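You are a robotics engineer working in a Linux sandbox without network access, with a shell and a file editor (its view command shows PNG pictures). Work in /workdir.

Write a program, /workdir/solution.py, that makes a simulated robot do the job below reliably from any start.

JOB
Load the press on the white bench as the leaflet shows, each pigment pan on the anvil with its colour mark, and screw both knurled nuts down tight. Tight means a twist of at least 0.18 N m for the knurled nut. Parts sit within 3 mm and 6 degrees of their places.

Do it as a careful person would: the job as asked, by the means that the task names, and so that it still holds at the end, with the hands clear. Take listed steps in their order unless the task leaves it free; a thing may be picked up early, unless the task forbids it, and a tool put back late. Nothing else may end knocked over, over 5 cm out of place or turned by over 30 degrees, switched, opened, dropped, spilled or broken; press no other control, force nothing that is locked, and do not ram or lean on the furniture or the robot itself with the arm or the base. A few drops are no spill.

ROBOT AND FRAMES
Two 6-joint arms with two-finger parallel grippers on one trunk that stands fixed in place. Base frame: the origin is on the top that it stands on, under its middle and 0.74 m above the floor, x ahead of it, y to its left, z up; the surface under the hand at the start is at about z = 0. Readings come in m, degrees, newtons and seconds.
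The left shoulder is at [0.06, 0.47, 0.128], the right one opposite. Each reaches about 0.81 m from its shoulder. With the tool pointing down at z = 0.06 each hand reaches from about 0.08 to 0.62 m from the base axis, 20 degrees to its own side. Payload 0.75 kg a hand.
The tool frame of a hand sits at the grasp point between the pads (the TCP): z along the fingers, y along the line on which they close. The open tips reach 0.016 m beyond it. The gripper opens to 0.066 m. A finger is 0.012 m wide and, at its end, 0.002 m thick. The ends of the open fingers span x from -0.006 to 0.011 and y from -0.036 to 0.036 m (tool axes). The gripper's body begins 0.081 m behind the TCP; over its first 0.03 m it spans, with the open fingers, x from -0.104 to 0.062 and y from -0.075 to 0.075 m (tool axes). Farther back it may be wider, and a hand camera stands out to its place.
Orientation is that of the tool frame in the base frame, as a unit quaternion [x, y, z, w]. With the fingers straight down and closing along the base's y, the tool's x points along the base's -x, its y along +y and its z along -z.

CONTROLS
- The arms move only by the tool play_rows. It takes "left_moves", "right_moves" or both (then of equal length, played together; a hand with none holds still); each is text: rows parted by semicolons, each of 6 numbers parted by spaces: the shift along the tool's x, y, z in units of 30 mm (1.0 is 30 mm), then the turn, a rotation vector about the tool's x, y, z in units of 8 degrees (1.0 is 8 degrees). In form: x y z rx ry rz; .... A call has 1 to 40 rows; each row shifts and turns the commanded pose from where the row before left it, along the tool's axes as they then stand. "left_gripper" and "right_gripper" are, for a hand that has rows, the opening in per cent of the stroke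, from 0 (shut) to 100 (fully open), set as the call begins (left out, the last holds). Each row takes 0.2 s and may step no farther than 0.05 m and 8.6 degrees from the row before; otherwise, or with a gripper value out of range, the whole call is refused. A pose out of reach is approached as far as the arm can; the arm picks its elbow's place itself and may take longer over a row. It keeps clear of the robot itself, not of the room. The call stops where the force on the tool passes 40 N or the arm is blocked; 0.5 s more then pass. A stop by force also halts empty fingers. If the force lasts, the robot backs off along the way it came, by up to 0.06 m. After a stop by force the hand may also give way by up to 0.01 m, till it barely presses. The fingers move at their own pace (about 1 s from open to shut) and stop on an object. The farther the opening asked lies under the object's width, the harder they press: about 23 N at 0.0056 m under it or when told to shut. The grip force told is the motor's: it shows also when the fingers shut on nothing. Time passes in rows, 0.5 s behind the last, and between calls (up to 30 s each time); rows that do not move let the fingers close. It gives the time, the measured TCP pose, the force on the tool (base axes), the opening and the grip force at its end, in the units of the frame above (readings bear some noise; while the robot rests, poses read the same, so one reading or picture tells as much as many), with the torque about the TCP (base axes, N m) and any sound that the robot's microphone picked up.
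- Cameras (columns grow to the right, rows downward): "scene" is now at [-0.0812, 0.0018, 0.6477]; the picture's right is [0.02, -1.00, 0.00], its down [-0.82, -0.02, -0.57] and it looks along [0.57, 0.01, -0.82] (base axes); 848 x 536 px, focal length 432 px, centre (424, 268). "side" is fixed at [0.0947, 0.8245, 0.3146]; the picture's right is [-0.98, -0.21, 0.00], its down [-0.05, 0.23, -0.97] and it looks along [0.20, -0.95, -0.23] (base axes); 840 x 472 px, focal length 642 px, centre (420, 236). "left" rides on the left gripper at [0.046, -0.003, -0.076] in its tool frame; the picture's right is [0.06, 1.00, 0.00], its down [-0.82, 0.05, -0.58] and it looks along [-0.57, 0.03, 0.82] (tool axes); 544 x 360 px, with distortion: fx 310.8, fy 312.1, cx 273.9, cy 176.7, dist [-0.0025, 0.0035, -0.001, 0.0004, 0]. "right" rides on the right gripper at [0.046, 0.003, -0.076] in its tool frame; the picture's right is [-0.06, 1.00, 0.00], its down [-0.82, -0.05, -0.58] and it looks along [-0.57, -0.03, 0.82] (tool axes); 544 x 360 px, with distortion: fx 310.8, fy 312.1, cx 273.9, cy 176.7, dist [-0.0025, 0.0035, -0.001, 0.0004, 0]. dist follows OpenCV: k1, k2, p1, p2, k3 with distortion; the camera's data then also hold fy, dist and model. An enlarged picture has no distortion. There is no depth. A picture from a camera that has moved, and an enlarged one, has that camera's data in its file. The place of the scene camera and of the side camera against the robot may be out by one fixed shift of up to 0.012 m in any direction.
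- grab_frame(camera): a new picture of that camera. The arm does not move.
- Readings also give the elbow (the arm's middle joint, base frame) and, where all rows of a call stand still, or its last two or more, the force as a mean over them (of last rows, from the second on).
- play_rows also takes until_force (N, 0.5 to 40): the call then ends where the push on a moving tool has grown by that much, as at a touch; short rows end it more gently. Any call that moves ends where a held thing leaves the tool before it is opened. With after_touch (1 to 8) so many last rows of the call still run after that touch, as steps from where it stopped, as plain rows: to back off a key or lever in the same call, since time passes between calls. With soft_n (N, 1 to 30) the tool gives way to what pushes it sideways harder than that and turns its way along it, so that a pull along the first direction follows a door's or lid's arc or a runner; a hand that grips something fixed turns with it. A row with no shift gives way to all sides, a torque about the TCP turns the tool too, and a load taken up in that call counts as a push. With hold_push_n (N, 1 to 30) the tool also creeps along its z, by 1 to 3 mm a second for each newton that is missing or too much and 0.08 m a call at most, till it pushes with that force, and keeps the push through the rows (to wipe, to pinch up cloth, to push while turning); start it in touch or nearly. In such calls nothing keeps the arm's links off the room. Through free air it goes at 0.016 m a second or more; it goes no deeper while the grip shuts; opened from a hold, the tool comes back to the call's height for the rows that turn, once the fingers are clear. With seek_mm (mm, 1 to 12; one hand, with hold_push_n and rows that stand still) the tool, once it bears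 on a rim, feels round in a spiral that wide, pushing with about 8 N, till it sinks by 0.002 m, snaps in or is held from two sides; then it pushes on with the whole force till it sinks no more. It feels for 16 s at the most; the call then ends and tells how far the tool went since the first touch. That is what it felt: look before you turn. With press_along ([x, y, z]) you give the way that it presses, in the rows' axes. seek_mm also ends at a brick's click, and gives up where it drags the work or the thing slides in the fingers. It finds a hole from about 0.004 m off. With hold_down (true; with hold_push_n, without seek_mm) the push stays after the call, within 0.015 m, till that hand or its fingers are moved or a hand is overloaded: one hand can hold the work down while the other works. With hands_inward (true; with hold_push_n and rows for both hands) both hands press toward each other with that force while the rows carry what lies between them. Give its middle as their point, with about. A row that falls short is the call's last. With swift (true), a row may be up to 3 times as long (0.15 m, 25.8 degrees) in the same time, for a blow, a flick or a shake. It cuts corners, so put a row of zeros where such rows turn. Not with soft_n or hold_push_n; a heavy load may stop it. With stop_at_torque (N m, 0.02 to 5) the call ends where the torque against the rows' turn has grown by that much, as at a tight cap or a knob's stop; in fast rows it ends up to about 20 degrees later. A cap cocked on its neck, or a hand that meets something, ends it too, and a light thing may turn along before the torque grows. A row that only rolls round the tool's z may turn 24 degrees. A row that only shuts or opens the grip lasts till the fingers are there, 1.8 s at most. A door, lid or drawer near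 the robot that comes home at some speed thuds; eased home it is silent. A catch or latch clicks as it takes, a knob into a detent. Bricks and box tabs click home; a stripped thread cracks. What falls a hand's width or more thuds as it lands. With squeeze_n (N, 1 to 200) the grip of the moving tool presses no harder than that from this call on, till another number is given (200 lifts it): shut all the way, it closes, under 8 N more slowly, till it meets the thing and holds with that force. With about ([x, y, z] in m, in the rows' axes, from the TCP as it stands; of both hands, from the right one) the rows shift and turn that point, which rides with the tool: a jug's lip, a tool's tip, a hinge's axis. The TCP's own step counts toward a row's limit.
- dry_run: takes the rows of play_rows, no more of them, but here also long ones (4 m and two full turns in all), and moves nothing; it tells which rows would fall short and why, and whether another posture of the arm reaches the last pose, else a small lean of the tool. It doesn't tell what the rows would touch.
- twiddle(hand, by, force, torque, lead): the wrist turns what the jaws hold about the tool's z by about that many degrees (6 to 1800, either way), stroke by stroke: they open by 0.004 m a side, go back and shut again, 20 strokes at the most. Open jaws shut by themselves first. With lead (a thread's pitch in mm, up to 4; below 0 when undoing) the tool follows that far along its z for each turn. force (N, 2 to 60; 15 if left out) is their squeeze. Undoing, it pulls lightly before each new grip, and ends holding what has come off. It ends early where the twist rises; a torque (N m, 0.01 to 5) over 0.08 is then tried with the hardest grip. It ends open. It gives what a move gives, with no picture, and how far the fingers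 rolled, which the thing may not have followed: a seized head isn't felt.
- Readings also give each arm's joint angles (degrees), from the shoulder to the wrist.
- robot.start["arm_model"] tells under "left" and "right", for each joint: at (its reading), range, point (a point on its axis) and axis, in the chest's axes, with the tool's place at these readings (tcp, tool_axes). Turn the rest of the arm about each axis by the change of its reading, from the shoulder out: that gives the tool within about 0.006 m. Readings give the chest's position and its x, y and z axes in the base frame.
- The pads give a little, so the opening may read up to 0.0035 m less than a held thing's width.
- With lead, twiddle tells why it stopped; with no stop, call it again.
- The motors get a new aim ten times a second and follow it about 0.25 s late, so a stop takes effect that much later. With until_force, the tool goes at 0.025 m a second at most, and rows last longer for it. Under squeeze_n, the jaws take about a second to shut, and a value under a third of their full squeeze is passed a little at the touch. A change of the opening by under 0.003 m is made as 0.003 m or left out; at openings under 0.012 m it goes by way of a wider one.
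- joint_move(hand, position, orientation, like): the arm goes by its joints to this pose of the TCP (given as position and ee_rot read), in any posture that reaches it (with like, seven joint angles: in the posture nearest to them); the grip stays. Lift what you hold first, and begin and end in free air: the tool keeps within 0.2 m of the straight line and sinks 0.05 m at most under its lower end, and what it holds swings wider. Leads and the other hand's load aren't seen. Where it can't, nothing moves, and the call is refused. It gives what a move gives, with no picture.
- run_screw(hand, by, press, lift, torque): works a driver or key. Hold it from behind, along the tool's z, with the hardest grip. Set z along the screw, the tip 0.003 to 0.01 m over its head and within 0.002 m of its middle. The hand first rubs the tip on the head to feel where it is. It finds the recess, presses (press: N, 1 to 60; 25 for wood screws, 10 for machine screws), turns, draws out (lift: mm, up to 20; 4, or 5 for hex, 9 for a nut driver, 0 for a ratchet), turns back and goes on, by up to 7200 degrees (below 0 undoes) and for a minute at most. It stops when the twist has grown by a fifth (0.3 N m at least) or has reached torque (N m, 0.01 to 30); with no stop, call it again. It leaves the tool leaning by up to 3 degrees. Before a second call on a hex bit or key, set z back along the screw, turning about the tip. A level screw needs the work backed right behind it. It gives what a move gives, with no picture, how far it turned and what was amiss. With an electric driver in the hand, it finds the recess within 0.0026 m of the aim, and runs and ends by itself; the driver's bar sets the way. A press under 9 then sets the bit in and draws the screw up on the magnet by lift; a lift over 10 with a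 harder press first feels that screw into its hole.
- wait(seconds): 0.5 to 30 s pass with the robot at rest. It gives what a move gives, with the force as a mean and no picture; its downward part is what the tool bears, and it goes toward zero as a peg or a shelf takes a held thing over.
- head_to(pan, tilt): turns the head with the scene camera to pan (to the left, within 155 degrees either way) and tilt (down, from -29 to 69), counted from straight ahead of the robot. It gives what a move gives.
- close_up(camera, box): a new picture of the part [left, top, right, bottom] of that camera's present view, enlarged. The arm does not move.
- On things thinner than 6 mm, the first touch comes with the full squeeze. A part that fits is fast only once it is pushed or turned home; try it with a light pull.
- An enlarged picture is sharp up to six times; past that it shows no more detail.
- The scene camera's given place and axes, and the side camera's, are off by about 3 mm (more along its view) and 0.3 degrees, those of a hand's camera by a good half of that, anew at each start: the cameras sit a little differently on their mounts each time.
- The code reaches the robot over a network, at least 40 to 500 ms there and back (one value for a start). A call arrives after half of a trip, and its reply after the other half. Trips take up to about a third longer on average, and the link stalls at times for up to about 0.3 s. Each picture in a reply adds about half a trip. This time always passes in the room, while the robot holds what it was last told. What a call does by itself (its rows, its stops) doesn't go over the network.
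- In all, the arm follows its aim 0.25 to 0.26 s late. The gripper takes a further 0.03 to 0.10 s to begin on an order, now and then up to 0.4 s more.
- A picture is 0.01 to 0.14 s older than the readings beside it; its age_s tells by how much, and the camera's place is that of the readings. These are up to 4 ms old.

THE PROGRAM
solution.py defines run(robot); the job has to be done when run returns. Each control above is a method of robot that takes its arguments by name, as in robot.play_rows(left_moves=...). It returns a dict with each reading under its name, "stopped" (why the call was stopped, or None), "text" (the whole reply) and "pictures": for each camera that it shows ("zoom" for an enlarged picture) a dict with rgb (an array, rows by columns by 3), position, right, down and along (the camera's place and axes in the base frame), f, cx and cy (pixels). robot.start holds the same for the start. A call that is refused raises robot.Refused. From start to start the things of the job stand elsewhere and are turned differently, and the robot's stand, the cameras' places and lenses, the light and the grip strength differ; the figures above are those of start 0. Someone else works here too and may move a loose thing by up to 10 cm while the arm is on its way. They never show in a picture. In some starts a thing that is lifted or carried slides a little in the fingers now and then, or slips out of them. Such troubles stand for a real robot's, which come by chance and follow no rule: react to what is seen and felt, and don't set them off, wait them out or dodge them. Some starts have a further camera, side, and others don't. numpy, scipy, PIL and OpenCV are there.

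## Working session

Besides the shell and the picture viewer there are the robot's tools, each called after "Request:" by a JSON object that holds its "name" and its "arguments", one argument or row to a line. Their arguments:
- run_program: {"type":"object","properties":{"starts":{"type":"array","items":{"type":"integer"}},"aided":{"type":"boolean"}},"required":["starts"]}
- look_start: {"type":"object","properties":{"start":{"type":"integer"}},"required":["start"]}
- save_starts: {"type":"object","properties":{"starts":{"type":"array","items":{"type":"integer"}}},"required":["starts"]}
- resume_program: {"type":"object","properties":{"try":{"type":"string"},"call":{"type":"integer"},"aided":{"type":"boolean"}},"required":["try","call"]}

Start 0 reads:
time_s: 0.0
left_position: [0.3108, 0.1674, 0.2678]
left_ee_rot: [0.001, 1.0, 0.006, -0.004]
left_force: [-0.6, 0.6, 0.8]
left_ft_torque: [0.05, 0.01, -0.06]
left_grip_width: 0.066
left_gripper_force: 0.0
left_joint angles: [50.4, 7.9, 0.0, 72.4, 0.0, 100.5, 50.2]
left_elbow: [0.1242, 0.393, 0.417]
right_position: [0.3378, -0.1001, 0.2164]
right_ee_rot: [-0.002, 1.0, -0.006, -0.004]
right_force: [-0.6, -0.2, -1.0]
right_ft_torque: [-0.01, -0.01, 0.01]
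right_grip_width: 0.066
right_gripper_force: 0.0
right_joint angles: [53.1, 21.9, 0.0, 61.9, 0.0, 97.0, 52.9]
right_elbow: [0.161, -0.3359, 0.384]
chest position: [-0.0001, -0.0, 0.128]
chest axes: [[1.0, 0.0004, 0.0], [-0.0004, 1.0, 0.0], [0.0, 0.0, 1.0]]
head pan, tilt: [1.3, 55.1]
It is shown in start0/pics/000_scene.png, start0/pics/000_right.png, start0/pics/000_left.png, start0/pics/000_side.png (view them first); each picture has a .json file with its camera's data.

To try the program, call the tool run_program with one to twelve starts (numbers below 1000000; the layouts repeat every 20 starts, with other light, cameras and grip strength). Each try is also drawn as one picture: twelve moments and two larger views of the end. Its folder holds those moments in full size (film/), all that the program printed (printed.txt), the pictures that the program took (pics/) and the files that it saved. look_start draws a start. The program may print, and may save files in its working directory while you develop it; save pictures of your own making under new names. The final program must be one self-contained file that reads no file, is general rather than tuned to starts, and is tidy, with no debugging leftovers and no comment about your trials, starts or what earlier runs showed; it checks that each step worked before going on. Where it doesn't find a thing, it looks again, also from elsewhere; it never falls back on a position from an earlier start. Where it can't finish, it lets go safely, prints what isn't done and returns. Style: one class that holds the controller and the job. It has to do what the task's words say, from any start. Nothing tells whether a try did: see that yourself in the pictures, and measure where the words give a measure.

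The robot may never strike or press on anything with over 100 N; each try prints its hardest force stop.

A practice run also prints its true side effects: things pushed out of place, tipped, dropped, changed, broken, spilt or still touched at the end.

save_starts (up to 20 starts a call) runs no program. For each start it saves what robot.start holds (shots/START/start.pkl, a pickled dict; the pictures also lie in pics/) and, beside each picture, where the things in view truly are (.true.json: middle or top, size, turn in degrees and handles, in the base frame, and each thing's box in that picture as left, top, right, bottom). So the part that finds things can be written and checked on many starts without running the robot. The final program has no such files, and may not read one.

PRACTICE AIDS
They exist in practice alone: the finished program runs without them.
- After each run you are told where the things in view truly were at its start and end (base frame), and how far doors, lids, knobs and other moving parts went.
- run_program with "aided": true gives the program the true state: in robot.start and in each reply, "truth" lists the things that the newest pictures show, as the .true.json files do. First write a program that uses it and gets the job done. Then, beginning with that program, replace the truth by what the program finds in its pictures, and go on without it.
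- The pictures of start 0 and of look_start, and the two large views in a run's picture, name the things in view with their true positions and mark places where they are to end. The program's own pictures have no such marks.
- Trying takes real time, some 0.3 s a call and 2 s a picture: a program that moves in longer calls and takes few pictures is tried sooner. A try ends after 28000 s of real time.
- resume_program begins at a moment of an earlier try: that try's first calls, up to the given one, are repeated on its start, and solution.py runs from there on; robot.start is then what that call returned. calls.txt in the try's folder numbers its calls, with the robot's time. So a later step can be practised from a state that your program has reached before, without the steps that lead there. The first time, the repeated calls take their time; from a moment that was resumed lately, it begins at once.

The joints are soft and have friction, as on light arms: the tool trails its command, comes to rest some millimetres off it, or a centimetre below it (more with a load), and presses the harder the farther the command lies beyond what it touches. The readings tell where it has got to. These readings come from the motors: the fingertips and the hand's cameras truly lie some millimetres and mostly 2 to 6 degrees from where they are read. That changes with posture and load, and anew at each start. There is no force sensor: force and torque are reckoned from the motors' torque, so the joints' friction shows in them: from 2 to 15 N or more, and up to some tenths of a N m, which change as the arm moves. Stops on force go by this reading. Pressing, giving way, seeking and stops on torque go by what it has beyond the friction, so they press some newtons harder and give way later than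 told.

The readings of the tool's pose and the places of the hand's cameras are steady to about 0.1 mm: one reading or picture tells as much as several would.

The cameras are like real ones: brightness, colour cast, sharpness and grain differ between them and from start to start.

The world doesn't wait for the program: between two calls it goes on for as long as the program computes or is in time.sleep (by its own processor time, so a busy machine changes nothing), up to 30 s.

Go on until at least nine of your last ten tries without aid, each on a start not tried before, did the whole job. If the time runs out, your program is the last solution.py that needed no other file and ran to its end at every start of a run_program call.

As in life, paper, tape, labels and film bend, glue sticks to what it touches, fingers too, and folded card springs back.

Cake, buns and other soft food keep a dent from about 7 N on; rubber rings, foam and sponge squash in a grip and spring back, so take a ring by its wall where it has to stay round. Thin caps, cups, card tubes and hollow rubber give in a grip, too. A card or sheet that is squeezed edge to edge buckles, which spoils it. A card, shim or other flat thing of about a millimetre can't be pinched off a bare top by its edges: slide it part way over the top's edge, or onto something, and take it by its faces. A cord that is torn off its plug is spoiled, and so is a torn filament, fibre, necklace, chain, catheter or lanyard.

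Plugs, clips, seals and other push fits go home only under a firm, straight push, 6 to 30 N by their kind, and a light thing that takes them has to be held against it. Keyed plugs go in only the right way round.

```bash
cd /workdir; ls -laR . | head -100; cat start0/pics/*.json | head -200; nproc; free -g; python3 -c "import cv2, numpy, scipy; print(cv2.__version__, numpy.__version__, scipy.__version__)"
```

```text
.:
total 16
drwxr-xr-x  4 agent agent 4096 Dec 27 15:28 .
drwxr-xr-x 22 root  root  4096 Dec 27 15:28 ..
drwxr-xr-x  2 agent agent 4096 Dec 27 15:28 pics
drwxr-xr-x  3 agent agent 4096 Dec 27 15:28 start0

./pics:
total 8
drwxr-xr-x 2 agent agent 4096 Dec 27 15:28 .
drwxr-xr-x 4 agent agent 4096 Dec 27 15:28 ..

./start0:
total 12
drwxr-xr-x 3 agent agent 4096 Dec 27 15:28 .
drwxr-xr-x 4 agent agent 4096 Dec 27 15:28 ..
drwxr-xr-x 2 agent agent 4096 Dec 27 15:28 pics

./start0/pics:
total 1748
drwxr-xr-x 2 agent agent   4096 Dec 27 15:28 .
drwxr-xr-x 3 agent agent   4096 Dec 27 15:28 ..
-rw-r--r-- 1 agent agent    276 Jan  1  1970 000_left.json
-rw-r--r-- 1 agent agent 278219 Jan  1  1970 000_left.png
-rw-r--r-- 1 agent agent    278 Jan  1  1970 000_right.json
-rw-r--r-- 1 agent agent 240936 Jan  1  1970 000_right.png
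-rw-r--r-- 1 agent agent    197 Jan  1  1970 000_scene.json
-rw-r--r-- 1 agent agent 630058 Jan  1  1970 000_scene.png
-rw-r--r-- 1 agent agent    198 Jan  1  1970 000_side.json
-rw-r--r-- 1 agent agent 613303 Jan  1  1970 000_side.png
{"position": [0.2639, 0.1648, 0.3442], "right": [-0.0588, 0.9982, 0.0124], "down": [0.8211, 0.0413, 0.5693], "along": [0.5677, 0.0437, -0.8221], "f": 310.8, "cx": 273.9, "cy": 176.7, "fy": 312.1, "dist": [-0.0025, 0.0035, -0.001, 0.0004, 0], "model": "radial", "age_s": 0.114}{"position": [0.2916, -0.0957, 0.2922], "right": [0.0546, 0.9984, -0.0117], "down": [0.8213, -0.0383, 0.5693], "along": [0.5679, -0.0407, -0.822], "f": 310.8, "cx": 273.9, "cy": 176.7, "fy": 312.1, "dist": [-0.0025, 0.0035, -0.001, 0.0004, 0], "model": "radial", "age_s": 0.113}{"position": [-0.0812, 0.0018, 0.6477], "right": [0.0236, -0.9997, 0.0], "down": [-0.8198, -0.0193, -0.5724], "along": [0.5722, 0.0135, -0.82], "f": 431.5, "cx": 424.0, "cy": 268.0, "age_s": 0.117}{"position": [0.0947, 0.8245, 0.3146], "right": [-0.9785, -0.2064, 0.0], "down": [-0.048, 0.2276, -0.9726], "along": [0.2007, -0.9516, -0.2326], "f": 642.1, "cx": 420.0, "cy": 236.0, "age_s": 0.131}2
               total        used        free      shared  buff/cache   available
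Mem:               3           0           3           0           0           3
Swap:              0           0           0
4.12.0 2.3.5 1.16.1
```

View /workdir/start0/pics/000_scene.png

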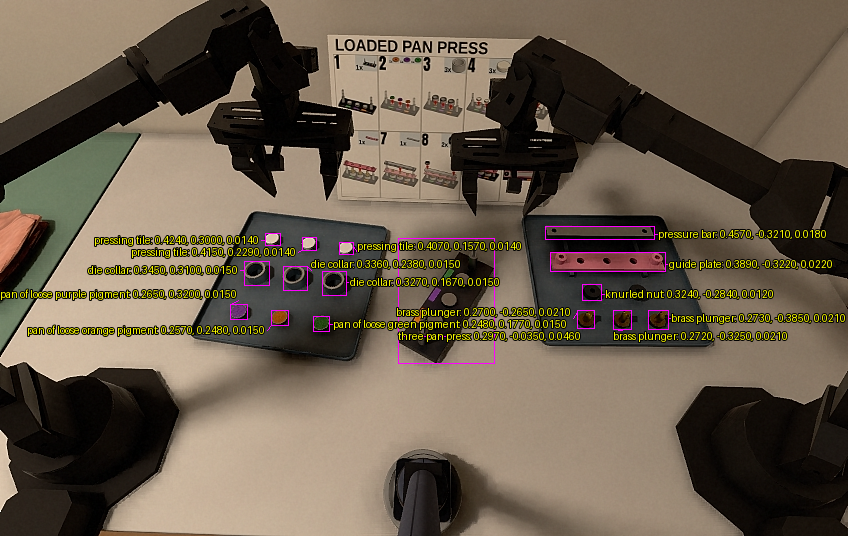

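View /workdir/start0/pics/000_right.png

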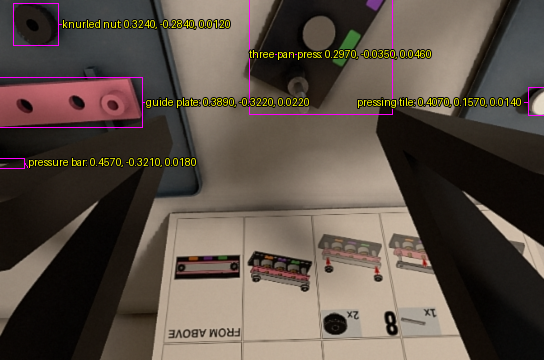

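View /workdir/start0/pics/000_left.png

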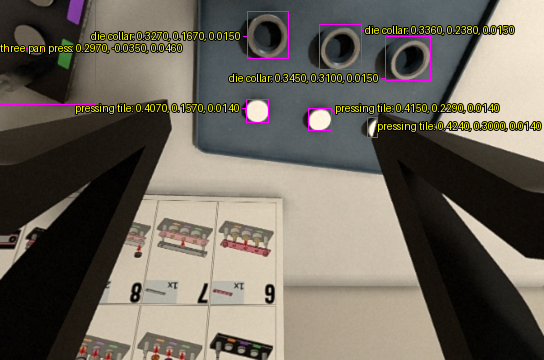

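View /workdir/start0/pics/000_side.png

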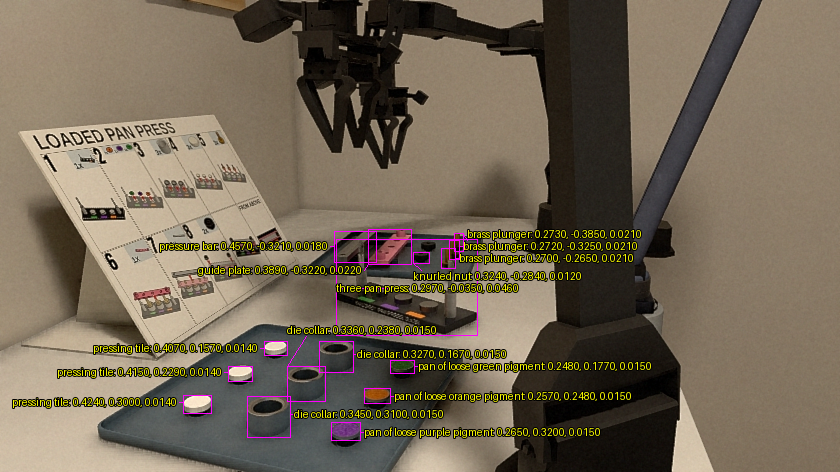

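Request:
{"name": "save_starts", "arguments": {
  "starts": [0,1,2,3,4,5,6,7,8,9,10,11,12,13,14,15,16,17,18,19]
}}

```text
shots/0: start.pkl, pics/000_scene.true.json, pics/000_right.true.json, pics/000_left.true.json, pics/000_side.true.json
shots/1: start.pkl, pics/000_scene.true.json, pics/000_right.true.json, pics/000_left.true.json, pics/000_side.true.json
shots/2: start.pkl, pics/000_scene.true.json, pics/000_right.true.json, pics/000_left.true.json, pics/000_side.true.json
shots/3: start.pkl, pics/000_scene.true.json, pics/000_right.true.json, pics/000_left.true.json, pics/000_side.true.json
shots/4: start.pkl, pics/000_scene.true.json, pics/000_right.true.json, pics/000_left.true.json, pics/000_side.true.json
shots/5: start.pkl, pics/000_scene.true.json, pics/000_right.true.json, pics/000_left.true.json, pics/000_side.true.json
shots/6: start.pkl, pics/000_scene.true.json, pics/000_right.true.json, pics/000_left.true.json, pics/000_side.true.json
shots/7: start.pkl, pics/000_scene.true.json, pics/000_right.true.json, pics/000_left.true.json, pics/000_side.true.json
shots/8: start.pkl, pics/000_scene.true.json, pics/000_right.true.json, pics/000_left.true.json, pics/000_side.true.json
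shots/9: start.pkl, pics/000_scene.true.json, pics/000_right.true.json, pics/000_left.true.json, pics/000_side.true.json
shots/10: start.pkl, pics/000_scene.true.json, pics/000_right.true.json, pics/000_left.true.json, pics/000_side.true.json
shots/11: start.pkl, pics/000_scene.true.json, pics/000_right.true.json, pics/000_left.true.json, pics/000_side.true.json
shots/12: start.pkl, pics/000_scene.true.json, pics/000_right.true.json, pics/000_left.true.json, pics/000_side.true.json
shots/13: start.pkl, pics/000_scene.true.json, pics/000_right.true.json, pics/000_left.true.json, pics/000_side.true.json
shots/14: start.pkl, pics/000_scene.true.json, pics/000_right.true.json, pics/000_left.true.json, pics/000_side.true.json
shots/15: start.pkl, pics/000_scene.true.json, pics/000_right.true.json, pics/000_left.true.json, pics/000_side.true.json
shots/16: start.pkl, pics/000_scene.true.json, pics/000_right.true.json, pics/000_left.true.json, pics/000_side.true.json
shots/17: start.pkl, pics/000_scene.true.json, pics/000_right.true.json, pics/000_left.true.json, pics/000_side.true.json
shots/18: start.pkl, pics/000_scene.true.json, pics/000_right.true.json, pics/000_left.true.json, pics/000_side.true.json
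shots/19: start.pkl, pics/000_scene.true.json, pics/000_right.true.json, pics/000_left.true.json, pics/000_side.true.json
```

```bash
cd /workdir; ls -R . | head -60
```

```text
.:
pics
shots
start0

./pics:

./shots:
0
1
10
11
12
13
14
15
16
17
18
19
2
3
4
5
6
7
8
9

./shots/0:
pics
start.pkl

./shots/0/pics:
000_left.json
000_left.png
000_left.true.json
000_right.json
000_right.png
000_right.true.json
000_scene.json
000_scene.png
000_scene.true.json
000_side.json
000_side.png
000_side.true.json

./shots/1:
pics
start.pkl

./shots/1/pics:
000_left.json
000_left.png
000_left.true.json
000_right.json
000_right.png
000_right.true.json
000_scene.json
000_scene.png
```

```bash
cd /workdir; cat shots/0/pics/000_scene.true.json; echo; python3 -c "
import pickle
s=pickle.load(open('shots/0/start.pkl','rb'))
for k,v in s.items():
    if k=='pictures':
        for c,p in v.items(): print(c,{a:(b.shape if a=='rgb' else b) for a,b in p.items()})
    else: print(k,repr(v))
"
python3 - <<'E'
from PIL import Image
for j in range(0,20,4):
    im=Image.new('RGB',(848*2,536*2))
    for i in range(4):
        im.paste(Image.open(f'/workdir/shots/{j+i}/pics/000_scene.png'),(848*(i%2),536*(i//2)))
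    im.save(f'/tmp/m{j}.png')
E
```

```text
{"time_s": 0.0, "things": [{"name": "three pan press", "centre": [0.297, -0.035, 0.046], "size": [0.21, 0.072, 0.092], "yaw": 151.0, "tilt": 0, "foot_top_z": [0.0, 0.092], "box": [398, 238, 494, 363]}, {"name": "pan of loose green pigment", "centre": [0.248, 0.177, 0.015], "size": [0.026, 0.026, 0.004], "yaw": -97.0, "tilt": 0, "foot_top_z": [0.013, 0.017], "box": [313, 316, 329, 331]}, {"name": "die collar", "centre": [0.345, 0.31, 0.015], "size": [0.038, 0.038, 0.022], "yaw": -97.0, "tilt": 0, "foot_top_z": [0.004, 0.026], "box": [244, 261, 269, 285]}, {"name": "pressing tile", "centre": [0.424, 0.3, 0.014], "size": [0.025, 0.025, 0.007], "yaw": -97.0, "tilt": 0, "foot_top_z": [0.01, 0.017], "box": [265, 233, 280, 245]}, {"name": "brass plunger", "centre": [0.27, -0.265, 0.021], "size": [0.025, 0.025, 0.033], "yaw": -89.0, "tilt": 0, "foot_top_z": [0.004, 0.037], "box": [577, 310, 594, 328]}, {"name": "pan of loose purple pigment", "centre": [0.265, 0.32, 0.015], "size": [0.026, 0.026, 0.004], "yaw": -97.0, "tilt": 0, "foot_top_z": [0.013, 0.017], "box": [230, 304, 247, 319]}, {"name": "die collar", "centre": [0.336, 0.238, 0.015], "size": [0.038, 0.038, 0.022], "yaw": -97.0, "tilt": 0, "foot_top_z": [0.004, 0.026], "box": [283, 266, 307, 290]}, {"name": "pressing tile", "centre": [0.415, 0.229, 0.014], "size": [0.025, 0.025, 0.007], "yaw": -97.0, "tilt": 0, "foot_top_z": [0.01, 0.017], "box": [302, 237, 316, 250]}, {"name": "brass plunger", "centre": [0.272, -0.325, 0.021], "size": [0.025, 0.025, 0.033], "yaw": -89.0, "tilt": 0, "foot_top_z": [0.004, 0.037], "box": [613, 310, 631, 329]}, {"name": "pan of loose orange pigment", "centre": [0.257, 0.248, 0.015], "size": [0.026, 0.026, 0.004], "yaw": -97.0, "tilt": 0, "foot_top_z":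 [0.013, 0.017], "box": [271, 310, 288, 325]}, {"name": "die collar", "centre": [0.327, 0.167, 0.015], "size": [0.038, 0.038, 0.022], "yaw": -97.0, "tilt": 0, "foot_top_z": [0.004, 0.026], "box": [322, 271, 346, 295]}, {"name": "pressing tile", "centre": [0.407, 0.157, 0.014], "size": [0.025, 0.025, 0.007], "yaw": -97.0, "tilt": 0, "foot_top_z": [0.01, 0.017], "box": [339, 242, 353, 254]}, {"name": "brass plunger", "centre": [0.273, -0.385, 0.021], "size": [0.025, 0.025, 0.033], "yaw": -89.0, "tilt": 0, "foot_top_z": [0.004, 0.037], "box": [648, 310, 668, 329]}, {"name": "guide plate", "centre": [0.389, -0.322, 0.022], "size": [0.2, 0.036, 0.018], "yaw": -89.0, "tilt": 0, "foot_top_z": [0.013, 0.031], "box": [550, 252, 665, 271]}, {"name": "pressure bar", "centre": [0.457, -0.321, 0.018], "size": [0.2, 0.024, 0.01], "yaw": -89.0, "tilt": 0, "foot_top_z": [0.013, 0.023], "box": [545, 226, 654, 239]}, {"name": "knurled nut", "centre": [0.324, -0.284, 0.012], "size": [0.029, 0.029, 0.015], "yaw": -89.0, "tilt": 0, "foot_top_z": [0.004, 0.019], "box": [582, 284, 601, 300]}]}
stopped None
text 'time_s: 0.0\nleft_position: [0.3108, 0.1674, 0.2678]\nleft_ee_rot: [0.001, 1.0, 0.006, -0.004]\nleft_force: [-0.6, 0.6, 0.8]\nleft_ft_torque: [0.05, 0.01, -0.06]\nleft_grip_width: 0.066\nleft_gripper_force: 0.0\nleft_joint angles: [50.4, 7.9, 0.0, 72.4, 0.0, 100.5, 50.2]\nleft_elbow: [0.1242, 0.393, 0.417]\nright_position: [0.3378, -0.1001, 0.2164]\nright_ee_rot: [-0.002, 1.0, -0.006, -0.004]\nright_force: [-0.6, -0.2, -1.0]\nright_ft_torque: [-0.01, -0.01, 0.01]\nright_grip_width: 0.066\nright_gripper_force: 0.0\nright_joint angles: [53.1, 21.9, 0.0, 61.9, 0.0, 97.0, 52.9]\nright_elbow: [0.161, -0.3359, 0.384]\nchest position: [-0.0001, -0.0, 0.128]\nchest axes: [[1.0, 0.0004, 0.0], [-0.0004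, 1.0, 0.0], [0.0, 0.0, 1.0]]\nhead pan, tilt: [1.3, 55.1]'
time_s 0.0
left_position [0.3108, 0.1674, 0.2678]
left_ee_rot [0.001, 1.0, 0.006, -0.004]
left_force [-0.6, 0.6, 0.8]
left_ft_torque [0.05, 0.01, -0.06]
left_grip_width 0.066
left_gripper_force 0.0
left_joint angles [50.4, 7.9, 0.0, 72.4, 0.0, 100.5, 50.2]
left_elbow [0.1242, 0.393, 0.417]
right_position [0.3378, -0.1001, 0.2164]
right_ee_rot [-0.002, 1.0, -0.006, -0.004]
right_force [-0.6, -0.2, -1.0]
right_ft_torque [-0.01, -0.01, 0.01]
right_grip_width 0.066
right_gripper_force 0.0
right_joint angles [53.1, 21.9, 0.0, 61.9, 0.0, 97.0, 52.9]
right_elbow [0.161, -0.3359, 0.384]
chest position [-0.0001, -0.0, 0.128]
chest axes [[1.0, 0.0004, 0.0], [-0.0004, 1.0, 0.0], [0.0, 0.0, 1.0]]
head pan, tilt [1.3, 55.1]
scene {'position': array([-0.0812,  0.0018,  0.6477]), 'right': array([ 0.0236, -0.9997,  0.    ]), 'down': array([-0.8198, -0.0193, -0.5724]), 'along': array([ 0.5722,  0.0135, -0.82  ]), 'f': 431.5, 'cx': 424.0, 'cy': 268.0, 'age_s': 0.117, 'rgb': (536, 848, 3)}
right {'position': array([ 0.2916, -0.0957,  0.2922]), 'right': array([ 0.0546,  0.9984, -0.0117]), 'down': array([ 0.8213, -0.0383,  0.5693]), 'along': array([ 0.5679, -0.0407, -0.822 ]), 'f': 310.8, 'cx': 273.9, 'cy': 176.7, 'fy': 312.1, 'dist': array([-0.0025,  0.0035, -0.001 ,  0.0004,  0.    ]), 'model': 'radial', 'age_s': 0.113, 'rgb': (360, 544, 3)}
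left {'position': array([0.2639, 0.1648, 0.3442]), 'right': array([-0.0588,  0.9982,  0.0124]), 'down': array([0.8211, 0.0413, 0.5693]), 'along': array([ 0.5677,  0.0437, -0.8221]), 'f': 310.8, 'cx': 273.9, 'cy': 176.7, 'fy': 312.1, 'dist': array([-0.0025,  0.0035, -0.001 ,  0.0004,  0.    ]), 'model': 'radial', 'age_s': 0.114, 'rgb': (360, 544, 3)}
side {'position': array([0.0947, 0.8245, 0.3146]), 'right': array([-0.9785, -0.2064,  0.    ]), 'down': array([-0.048 ,  0.2276, -0.9726]), 'along': array([ 0.2007, -0.9516, -0.2326]), 'f': 642.1, 'cx': 420.0, 'cy': 236.0, 'age_s': 0.131, 'rgb': (472, 840, 3)}
arm_model {'left': {'at': [50.38, 7.93, 0.0, 72.39, -0.01, 100.53, 50.16], 'range': [[-175.0, 175.0], [-104.0, 70.0], [0.0, 0.0], [2.0, 178.0], [-175.0, 175.0], [-105.0, 126.0], [-175.0, 175.0]], 'point': [[0.06, 0.47, -0.048], [0.06, 0.47, 0.0], [0.06, 0.47, 0.0], [0.124, 0.3927, 0.289], [0.2497, 0.2408, 0.3226], [0.3126, 0.1649, 0.3394], [0.3116, 0.1661, 0.2347]], 'axis': [[0.0, 0.0, -1.0], [0.7703, 0.6377, 0.0], [0.0, 0.0, 0.0], [0.7703, 0.6377, 0.0], [-0.6286, 0.7593, -0.1682], [0.7703, 0.6377, 0.0002], [0.0093, -0.0115, 0.9999]], 'slides': [False, False, False, False, False, False, False], 'tcp': [0.3108, 0.1672, 0.1397], 'tool_axes': [[-1.0, 0.003, 0.0085], [0.0031, 0.9999, 0.0115], [-0.0085, 0.0115, -0.9999]]}, 'right': {'at': [53.1, 21.93, 0.0, 61.94, 0.01, 96.99, 52.89], 'range': [[-175.0, 175.0], [-104.0, 70.0], [0.0, 0.0], [2.0, 178.0], [-175.0, 175.0], [-105.0, 126.0], [-175.0, 175.0]], 'point': [[0.06, -0.47, -0.048], [0.06, -0.47, 0.0], [0.06, -0.47, 0.0], [0.1604, -0.3362, 0.2561], [0.2798, -0.1772, 0.2774], [0.3395, -0.0977, 0.2881], [0.3386, -0.0989, 0.1834]], 'axis': [[0.0, 0.0, 1.0], [-0.7997, 0.6004, 0.0], [0.0, 0.0, 0.0], [-0.7997, 0.6004, 0.0], [0.597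, 0.7951, 0.1068], [-0.7997, 0.6004, 0.0002], [-0.0093, -0.0119, -0.9999]], 'slides': [False, False, False, False, False, False, False], 'tcp': [0.3378, -0.1001, 0.0884], 'tool_axes': [[-1.0, -0.0029, 0.0085], [-0.003, 0.9999, -0.0119], [-0.0085, -0.0119, -0.9999]]}}
```

View /tmp/m0.png

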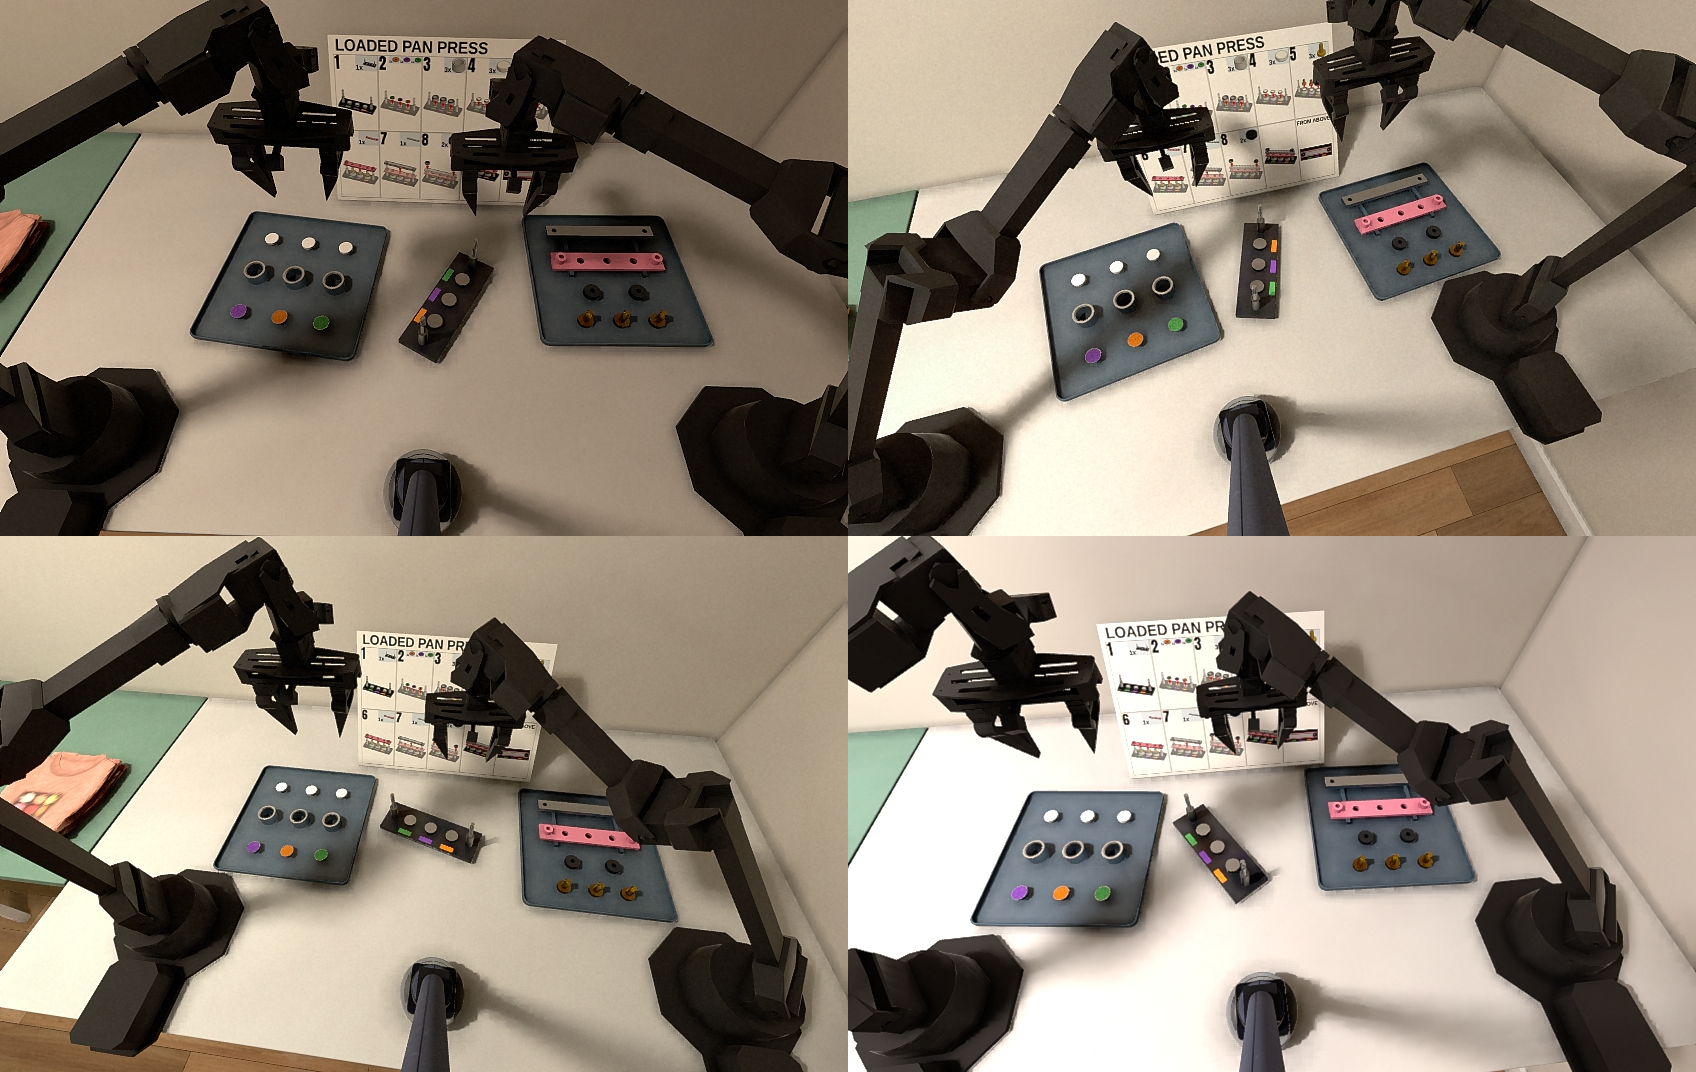

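View /tmp/m4.png

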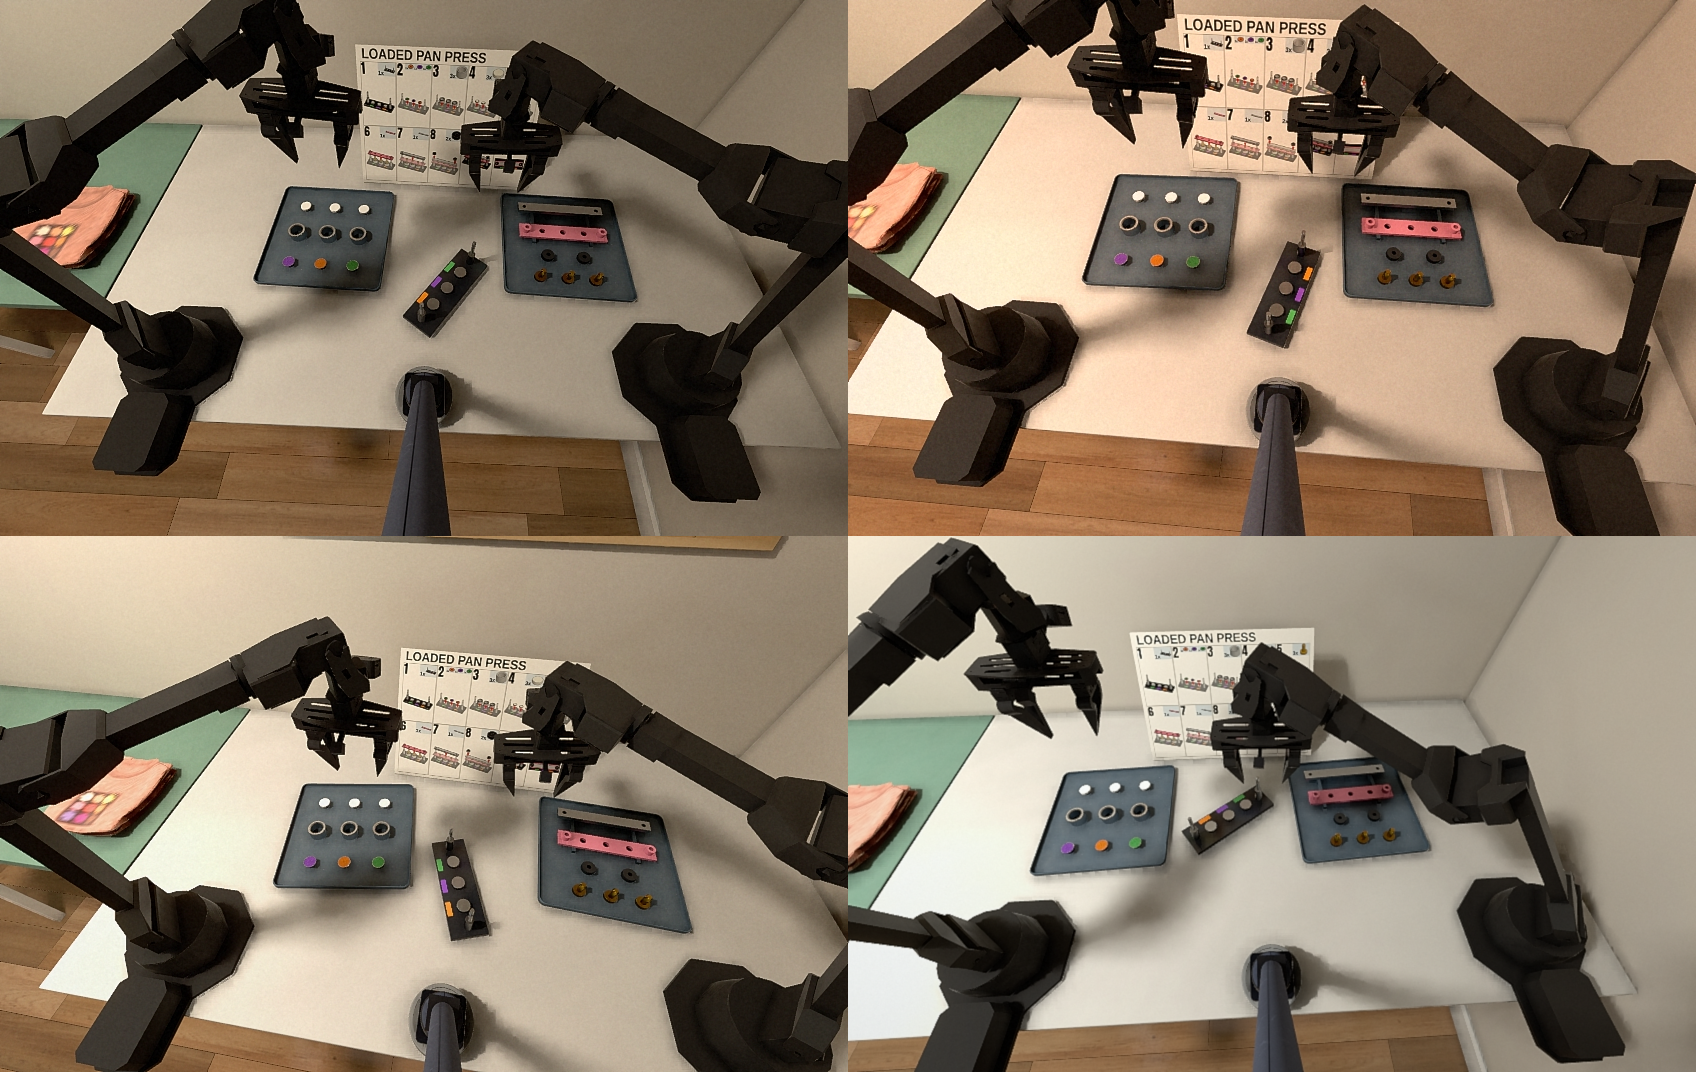

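```bash
cd /workdir; python3 - <<'E'
import json,pickle,glob
import numpy as np
for i in range(20):
    T={}
    for c in ['scene','left','right','side']:
        try: t=json.load(open(f'shots/{i}/pics/000_{c}.true.json'))
        except: continue
        for th in t['things']:
            T[(th['name'],tuple(th['centre']))]=th
    s=pickle.load(open(f'shots/{i}/start.pkl','rb'))
    def g(n): return [ (v['centre'],v['yaw']) for k,v in T.items() if n in k[0]]
    print(i,'press',g('pan press'),'purple',g('purple'),'green',g('green'),'plate',g('guide'),'nuts',len(g('nut')), list(s['pictures']), np.round(s['pictures']['scene']['position'],3), round(s['pictures']['scene']['f']), s['head pan, tilt'], s['pictures']['left']['f'],s['pictures']['left']['rgb'].shape, s['chest position'], s['arm_model']['left']['point'][1], set(k[0] for k in T)-{'three pan press','die collar','pressing tile','brass plunger','guide plate','pressure bar','knurled nut','pan of loose green pigment','pan of loose purple pigment','pan of loose orange pigment'})
E
python3 - <<'E'
from PIL import Image
for j in range(8,20,6):
    im=Image.new('RGB',(848*2,536*3))
    for i in range(6):
        im.paste(Image.open(f'/workdir/shots/{j+i}/pics/000_scene.png'),(848*(i%2),536*(i//2)))
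    im.resize((1272,1206)).save(f'/tmp/m{j}.png')
E
cat > solution.py <<'E'
import numpy as np
from scipy.spatial.transform import Rotation as R
def run(robot):
    s=robot.start
    # move hands outward and up
    r=robot.play_rows(left_moves=';'.join(['0.2 1 -0.1 0 0 0']*7), right_moves=';'.join(['0.2 -1.3 -0.3 0 0 0']*7))
    print(r['text'])
    print(r.keys())
    for b in ([320,25,580,215],[330,50,460,135],[440,50,570,135],[330,125,460,205],[440,125,570,205],[380,230,520,370],[190,200,400,365],[510,200,720,360]):
        r=robot.close_up(camera='scene',box=b)
        print(r['text'], {k:(v.shape if k=='rgb' else v) for k,v in r['pictures']['zoom'].items()})
E
```

```text
0 press [([0.297, -0.035, 0.046], 151.0)] purple [([0.265, 0.32, 0.015], -97.0)] green [([0.248, 0.177, 0.015], -97.0)] plate [([0.389, -0.322, 0.022], -89.0)] nuts 1 ['scene', 'right', 'left', 'side'] [-0.081  0.002  0.648] 432 [1.3, 55.1] 310.8 (360, 544, 3) [-0.0001, -0.0, 0.128] [0.06, 0.47, 0.0] set()
1 press [([0.287, -0.091, 0.046], -18.0)] purple [([0.19, 0.223, 0.015], -82.0)] green [([0.208, 0.081, 0.015], -82.0)] plate [([0.33, -0.411, 0.022], -85.0)] nuts 1 ['scene', 'right', 'left', 'side'] [-0.089 -0.02   0.642] 384 [-15.7, 59.1] 310.8 (360, 544, 3) [-0.0, -0.0002, 0.1279] [0.06, 0.47, 0.0] set()
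2 press [([0.31, 0.037, 0.046], -107.0)] purple [([0.222, 0.396, 0.015], -90.0)] green [([0.222, 0.252, 0.015], -90.0)] plate [([0.332, -0.294, 0.022], -90.0)] nuts 1 ['scene', 'right', 'left', 'side'] [-0.08   0.01   0.649] 350 [7.0, 54.0] 310.8 (360, 544, 3) [0.0002, 0.0001, 0.1281] [0.06, 0.47, 0.0] set()
3 press [([0.279, 0.058, 0.046], -147.0)] purple [([0.228, 0.4, 0.015], -97.0)] green [([0.212, 0.257, 0.015], -97.0)] plate [([0.335, -0.264, 0.022], -93.0)] nuts 1 ['scene', 'right', 'left', 'side'] [-0.081 -0.008  0.648] 390 [-6.0, 54.6] 310.8 (360, 544, 3) [0.0001, 0.0001, 0.128] [0.06, 0.47, 0.0] set()
4 press [([0.22, -0.041, 0.046], 144.0)] purple [([0.273, 0.313, 0.015], -92.0)] green [([0.269, 0.169, 0.015], -92.0)] plate [([0.376, -0.311, 0.022], -92.0)] nuts 1 ['scene', 'right', 'left', 'side'] [-0.088  0.002  0.641] 329 [1.9, 60.4] 310.8 (360, 544, 3) [0.0001, 0.0, 0.1281] [0.06, 0.47, 0.0] set()
5 press [([0.22, 0.0, 0.046], -17.0)] purple [([0.262, 0.33, 0.015], -88.0)] green [([0.266, 0.186, 0.015], -88.0)] plate [([0.379, -0.25, 0.022], -90.0)] nuts 1 ['scene', 'right', 'left', 'side'] [-0.089  0.006  0.64 ] 370 [4.5, 61.1] 310.8 (360, 544, 3) [0.0, 0.0, 0.1279] [0.06, 0.47, 0.0] set()
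6 press [([0.24, -0.006, 0.046], -162.0)] purple [([0.243, 0.307, 0.015], -82.0)] green [([0.263, 0.164, 0.015], -82.0)] plate [([0.378, -0.315, 0.022], -94.0)] nuts 1 ['scene', 'right', 'left', 'side'] [-0.078  0.013  0.653] 343 [8.9, 51.6] 310.8 (360, 544, 3) [0.0, 0.0001, 0.1281] [0.06, 0.47, 0.0] set()
7 press [([0.337, 0.082, 0.046], 126.0)] purple [([0.273, 0.428, 0.015], -88.0)] green [([0.279, 0.285, 0.015], -88.0)] plate [([0.384, -0.208, 0.022], -87.0)] nuts 1 ['scene', 'right', 'left', 'side'] [-0.081 -0.004  0.647] 329 [-2.9, 55.3] 310.8 (360, 544, 3) [-0.0001, -0.0, 0.1279] [0.06, 0.47, 0.0] set()
8 press [([0.308, 0.119, 0.046], -18.0)] purple [([0.234, 0.428, 0.015], -84.0)] green [([0.248, 0.284, 0.015], -84.0)] plate [([0.376, -0.232, 0.022], -91.0)] nuts 1 ['scene', 'right', 'left', 'side'] [-0.081  0.007  0.649] 401 [5.2, 54.4] 310.8 (360, 544, 3) [-0.0001, -0.0001, 0.1279] [0.06, 0.47, 0.0] set()
9 press [([0.372, -0.026, 0.046], 130.0)] purple [([0.271, 0.322, 0.015], -91.0)] green [([0.268, 0.178, 0.015], -91.0)] plate [([0.373, -0.303, 0.022], -93.0)] nuts 1 ['scene', 'right', 'left', 'side'] [-0.073 -0.011  0.66 ] 434 [-7.4, 46.8] 310.8 (360, 544, 3) [-0.0001, 0.0001, 0.1281] [0.06, 0.47, 0.0] set()
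10 press [([0.31, -0.078, 0.046], 89.0)] purple [([0.193, 0.272, 0.015], -83.0)] green [([0.21, 0.129, 0.015], -83.0)] plate [([0.323, -0.349, 0.022], -88.0)] nuts 1 ['scene', 'right', 'left', 'side'] [-0.089 -0.02   0.642] 395 [-15.5, 59.6] 310.8 (360, 544, 3) [0.0, 0.0001, 0.128] [0.06, 0.47, 0.0] set()
11 press [([0.178, -0.074, 0.046], 126.0)] purple [([0.197, 0.284, 0.015], -84.0)] green [([0.211, 0.141, 0.015], -84.0)] plate [([0.331, -0.235, 0.022], 89.0)] nuts 1 ['scene', 'right', 'left', 'side'] [-0.096 -0.02   0.636] 353 [-17.3, 64.1] 310.8 (360, 544, 3) [-0.0, 0.0, 0.1281] [0.06, 0.47, 0.0] set()
12 press [([0.327, 0.04, 0.046], -63.0)] purple [([0.223, 0.396, 0.015], -89.0)] green [([0.226, 0.252, 0.015], -89.0)] plate [([0.335, -0.298, 0.022], -88.0)] nuts 1 ['scene', 'right', 'left', 'side'] [-0.089  0.007  0.64 ] 360 [5.6, 61.2] 310.8 (360, 544, 3) [-0.0001, -0.0002, 0.1282] [0.06, 0.47, 0.0] set()
13 press [([0.377, -0.041, 0.046], 6.0)] purple [([0.235, 0.328, 0.015], -84.0)] green [([0.25, 0.185, 0.015], -84.0)] plate [([0.372, -0.268, 0.022], 85.0)] nuts 1 ['scene', 'right', 'left', 'side'] [-0.09  -0.016  0.64 ] 335 [-12.8, 60.7] 310.8 (360, 544, 3) [-0.0001, -0.0001, 0.1279] [0.06, 0.47, 0.0] set()
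14 press [([0.383, 0.061, 0.046], -153.0)] purple [([0.246, 0.373, 0.015], -83.0)] green [([0.263, 0.23, 0.015], -83.0)] plate [([0.385, -0.243, 0.022], -91.0)] nuts 1 ['scene', 'right', 'left', 'side'] [-0.068  0.007  0.666] 330 [4.4, 42.5] 310.8 (360, 544, 3) [0.0, -0.0, 0.1279] [0.06, 0.47, 0.0] set()
15 press [([0.328, 0.042, 0.046], 125.0)] purple [([0.273, 0.405, 0.015], -92.0)] green [([0.269, 0.261, 0.015], -92.0)] plate [([0.38, -0.223, 0.022], -89.0)] nuts 1 ['scene', 'right', 'left', 'side'] [-0.071  0.003  0.661] 382 [1.9, 45.7] 310.8 (360, 544, 3) [-0.0, -0.0001, 0.1281] [0.06, 0.47, 0.0] set()
16 press [([0.353, -0.076, 0.046], -7.0)] purple [([0.264, 0.282, 0.015], -91.0)] green [([0.261, 0.138, 0.015], -91.0)] plate [([0.401, -0.375, 0.022], 94.0)] nuts 1 ['scene', 'right', 'left', 'side'] [-0.083 -0.022  0.649] 355 [-16.0, 54.2] 310.8 (360, 544, 3) [0.0001, 0.0, 0.1279] [0.06, 0.47, 0.0] set()
17 press [([0.382, 0.029, 0.046], 25.0)] purple [([0.237, 0.362, 0.015], -80.0)] green [([0.262, 0.22, 0.015], -80.0)] plate [([0.377, -0.259, 0.022], -92.0)] nuts 1 ['scene', 'right', 'left', 'side'] [-0.085  0.004  0.643] 345 [3.3, 58.4] 310.8 (360, 544, 3) [-0.0002, -0.0001, 0.1281] [0.06, 0.47, 0.0] set()
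18 press [([0.266, -0.073, 0.046], -163.0)] purple [([0.217, 0.324, 0.015], -91.0)] green [([0.215, 0.18, 0.015], -91.0)] plate [([0.329, -0.3, 0.022], -90.0)] nuts 1 ['scene', 'right', 'left', 'side'] [-0.096  0.01   0.634] 333 [9.3, 65.6] 310.8 (360, 544, 3) [0.0001, -0.0001, 0.128] [0.06, 0.47, 0.0] set()
19 press [([0.326, 0.014, 0.046], 151.0)] purple [([0.272, 0.355, 0.015], -94.0)] green [([0.261, 0.211, 0.015], -94.0)] plate [([0.392, -0.191, 0.022], -86.0)] nuts 1 ['scene', 'right', 'left', 'side'] [-0.094 -0.007  0.636] 387 [-5.9, 64.3] 310.8 (360, 544, 3) [-0.0, -0.0001, 0.1282] [0.06, 0.47, 0.0] set()
```

Request:
{"name": "run_program", "arguments": {
  "starts": [0]
}}

```text
start 0: the program ran to its end; ended at 3 s after 9 calls; force stops 0; side effects: none; picture: runs/002_start0/film.png
truly, at the start (base frame, m): three pan press middle [0.297, -0.035, 0.046], turned 151.0 degrees; pan of loose green pigment middle [0.248, 0.177, 0.015], turned -97.0 degrees; die collar middle [0.345, 0.31, 0.015], turned -97.0 degrees; pressing tile middle [0.424, 0.3, 0.014], turned -97.0 degrees; brass plunger middle [0.27, -0.265, 0.021], turned -89.0 degrees; pan of loose purple pigment middle [0.265, 0.32, 0.015], turned -97.0 degrees; die collar middle [0.336, 0.238, 0.015], turned -97.0 degrees; pressing tile middle [0.415, 0.229, 0.014], turned -97.0 degrees; brass plunger middle [0.272, -0.325, 0.021], turned -89.0 degrees; pan of loose orange pigment middle [0.257, 0.248, 0.015], turned -97.0 degrees; die collar middle [0.327, 0.167, 0.015], turned -97.0 degrees; pressing tile middle [0.407, 0.157, 0.014], turned -97.0 degrees; brass plunger middle [0.273, -0.385, 0.021], turned -89.0 degrees; guide plate middle [0.389, -0.322, 0.022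], turned -89.0 degrees; pressure bar middle [0.457, -0.321, 0.018], turned -89.0 degrees; knurled nut middle [0.324, -0.284, 0.012], turned -89.0 degrees
truly, at the end (base frame, m): three pan press middle [0.297, -0.035, 0.046], turned 151.0 degrees; pan of loose green pigment middle [0.248, 0.177, 0.015], turned -97.0 degrees; die collar middle [0.345, 0.31, 0.015], turned -97.0 degrees; pressing tile middle [0.424, 0.3, 0.014], turned -97.0 degrees; brass plunger middle [0.27, -0.265, 0.021], turned -89.0 degrees; pan of loose purple pigment middle [0.265, 0.32, 0.015], turned -97.0 degrees; die collar middle [0.336, 0.238, 0.015], turned -97.0 degrees; pressing tile middle [0.415, 0.229, 0.014], turned -97.0 degrees; brass plunger middle [0.272, -0.325, 0.021], turned -89.0 degrees; pan of loose orange pigment middle [0.257, 0.248, 0.015], turned -97.0 degrees; die collar middle [0.327, 0.167, 0.015], turned -97.0 degrees; pressing tile middle [0.407, 0.157, 0.014], turned -97.0 degrees; brass plunger middle [0.273, -0.385, 0.021], turned -89.0 degrees; guide plate middle [0.389, -0.322, 0.022], turned -89.0 degrees; pressure bar middle [0.457, -0.321, 0.018], turned -89.0 degrees; knurled nut middle [0.324, -0.284, 0.012], turned -89.0 degrees
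n', 'chest axes', 'head pan, tilt', 'pictures'])
2.82 times; it has an f, cx and cy of its own {'position': array([-0.0812,  0.0018,  0.6477]), 'right': array([ 0.0232, -0.9997,  0.    ]), 'down': array([-0.8198, -0.019 , -0.5724]), 'along': array([ 0.5722,  0.0133, -0.82  ]), 'f': 1217.4, 'cx': 350.7, 'cy': 685.5, 'age_s': 0.129, 'rgb': (536, 848, 3)}
6.31 times; it has an f, cx and cy of its own {'position': array([-0.0812,  0.0018,  0.6477]), 'right': array([ 0.0232, -0.9997,  0.    ]), 'down': array([-0.8198, -0.019 , -0.5724]), 'along': array([ 0.5722,  0.0133, -0.82  ]), 'f': 2721.1, 'cx': 606.9, 'cy': 1374.7, 'age_s': 0.108, 'rgb': (536, 848, 3)}
6.31 times; it has an f, cx and cy of its own {'position': array([-0.0812,  0.0018,  0.6477]), 'right': array([ 0.0232, -0.9997,  0.    ]), 'down': array([-0.8198, -0.019 , -0.5724]), 'along': array([ 0.5722,  0.0133, -0.82  ]), 'f': 2721.1, 'cx': -86.8, 'cy': 1374.7, 'age_s': 0.121, 'rgb': (536, 848, 3)}
6.52 times; it has an f, cx and cy of its own {'position': array([-0.0812,  0.0019,  0.6477]), 'right': array([ 0.0232, -0.9997,  0.    ]), 'down': array([-0.8198, -0.019 , -0.5724]), 'along': array([ 0.5722,  0.0133, -0.82  ]), 'f': 2814.9, 'cx': 613.2, 'cy': 939.9, 'age_s': 0.11, 'rgb': (536, 848, 3)}
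6.52 times; it has an f, cx and cy of its own {'position': array([-0.0812,  0.0019,  0.6477]), 'right': array([ 0.0232, -0.9997,  0.    ]), 'down': array([-0.8198, -0.019 , -0.5724]), 'along': array([ 0.5722,  0.0133, -0.82  ]), 'f': 2814.9, 'cx': -104.4, 'cy': 939.9, 'age_s': 0.122, 'rgb': (536, 848, 3)}
3.83 times; it has an f, cx and cy of its own {'position': array([-0.0812,  0.0019,  0.6477]), 'right': array([ 0.0232, -0.9997,  0.    ]), 'down': array([-0.8198, -0.019 , -0.5724]), 'along': array([ 0.5722,  0.0133, -0.82  ]), 'f': 1652.1, 'cx': 324.5, 'cy': 145.5, 'age_s': 0.125, 'rgb': (536, 848, 3)}
3.25 times; it has an f, cx and cy of its own {'position': array([-0.0812,  0.0019,  0.6477]), 'right': array([ 0.0232, -0.9997,  0.    ]), 'down': array([-0.8198, -0.019 , -0.5724]), 'along': array([ 0.5722,  0.0133, -0.82  ]), 'f': 1401.8, 'cx': 843.1, 'cy': 220.9, 'age_s': 0.104, 'rgb': (536, 848, 3)}
3.35 times; it has an f, cx and cy of its own {'position': array([-0.0812,  0.0019,  0.6477]), 'right': array([ 0.0232, -0.9997,  0.    ]), 'down': array([-0.8198, -0.019 , -0.5724]), 'along': array([ 0.5722,  0.0133, -0.82  ]), 'f': 1445.6, 'cx': -215.9, 'cy': 227.8, 'age_s': 0.107, 'rgb': (536, 848, 3)}
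```

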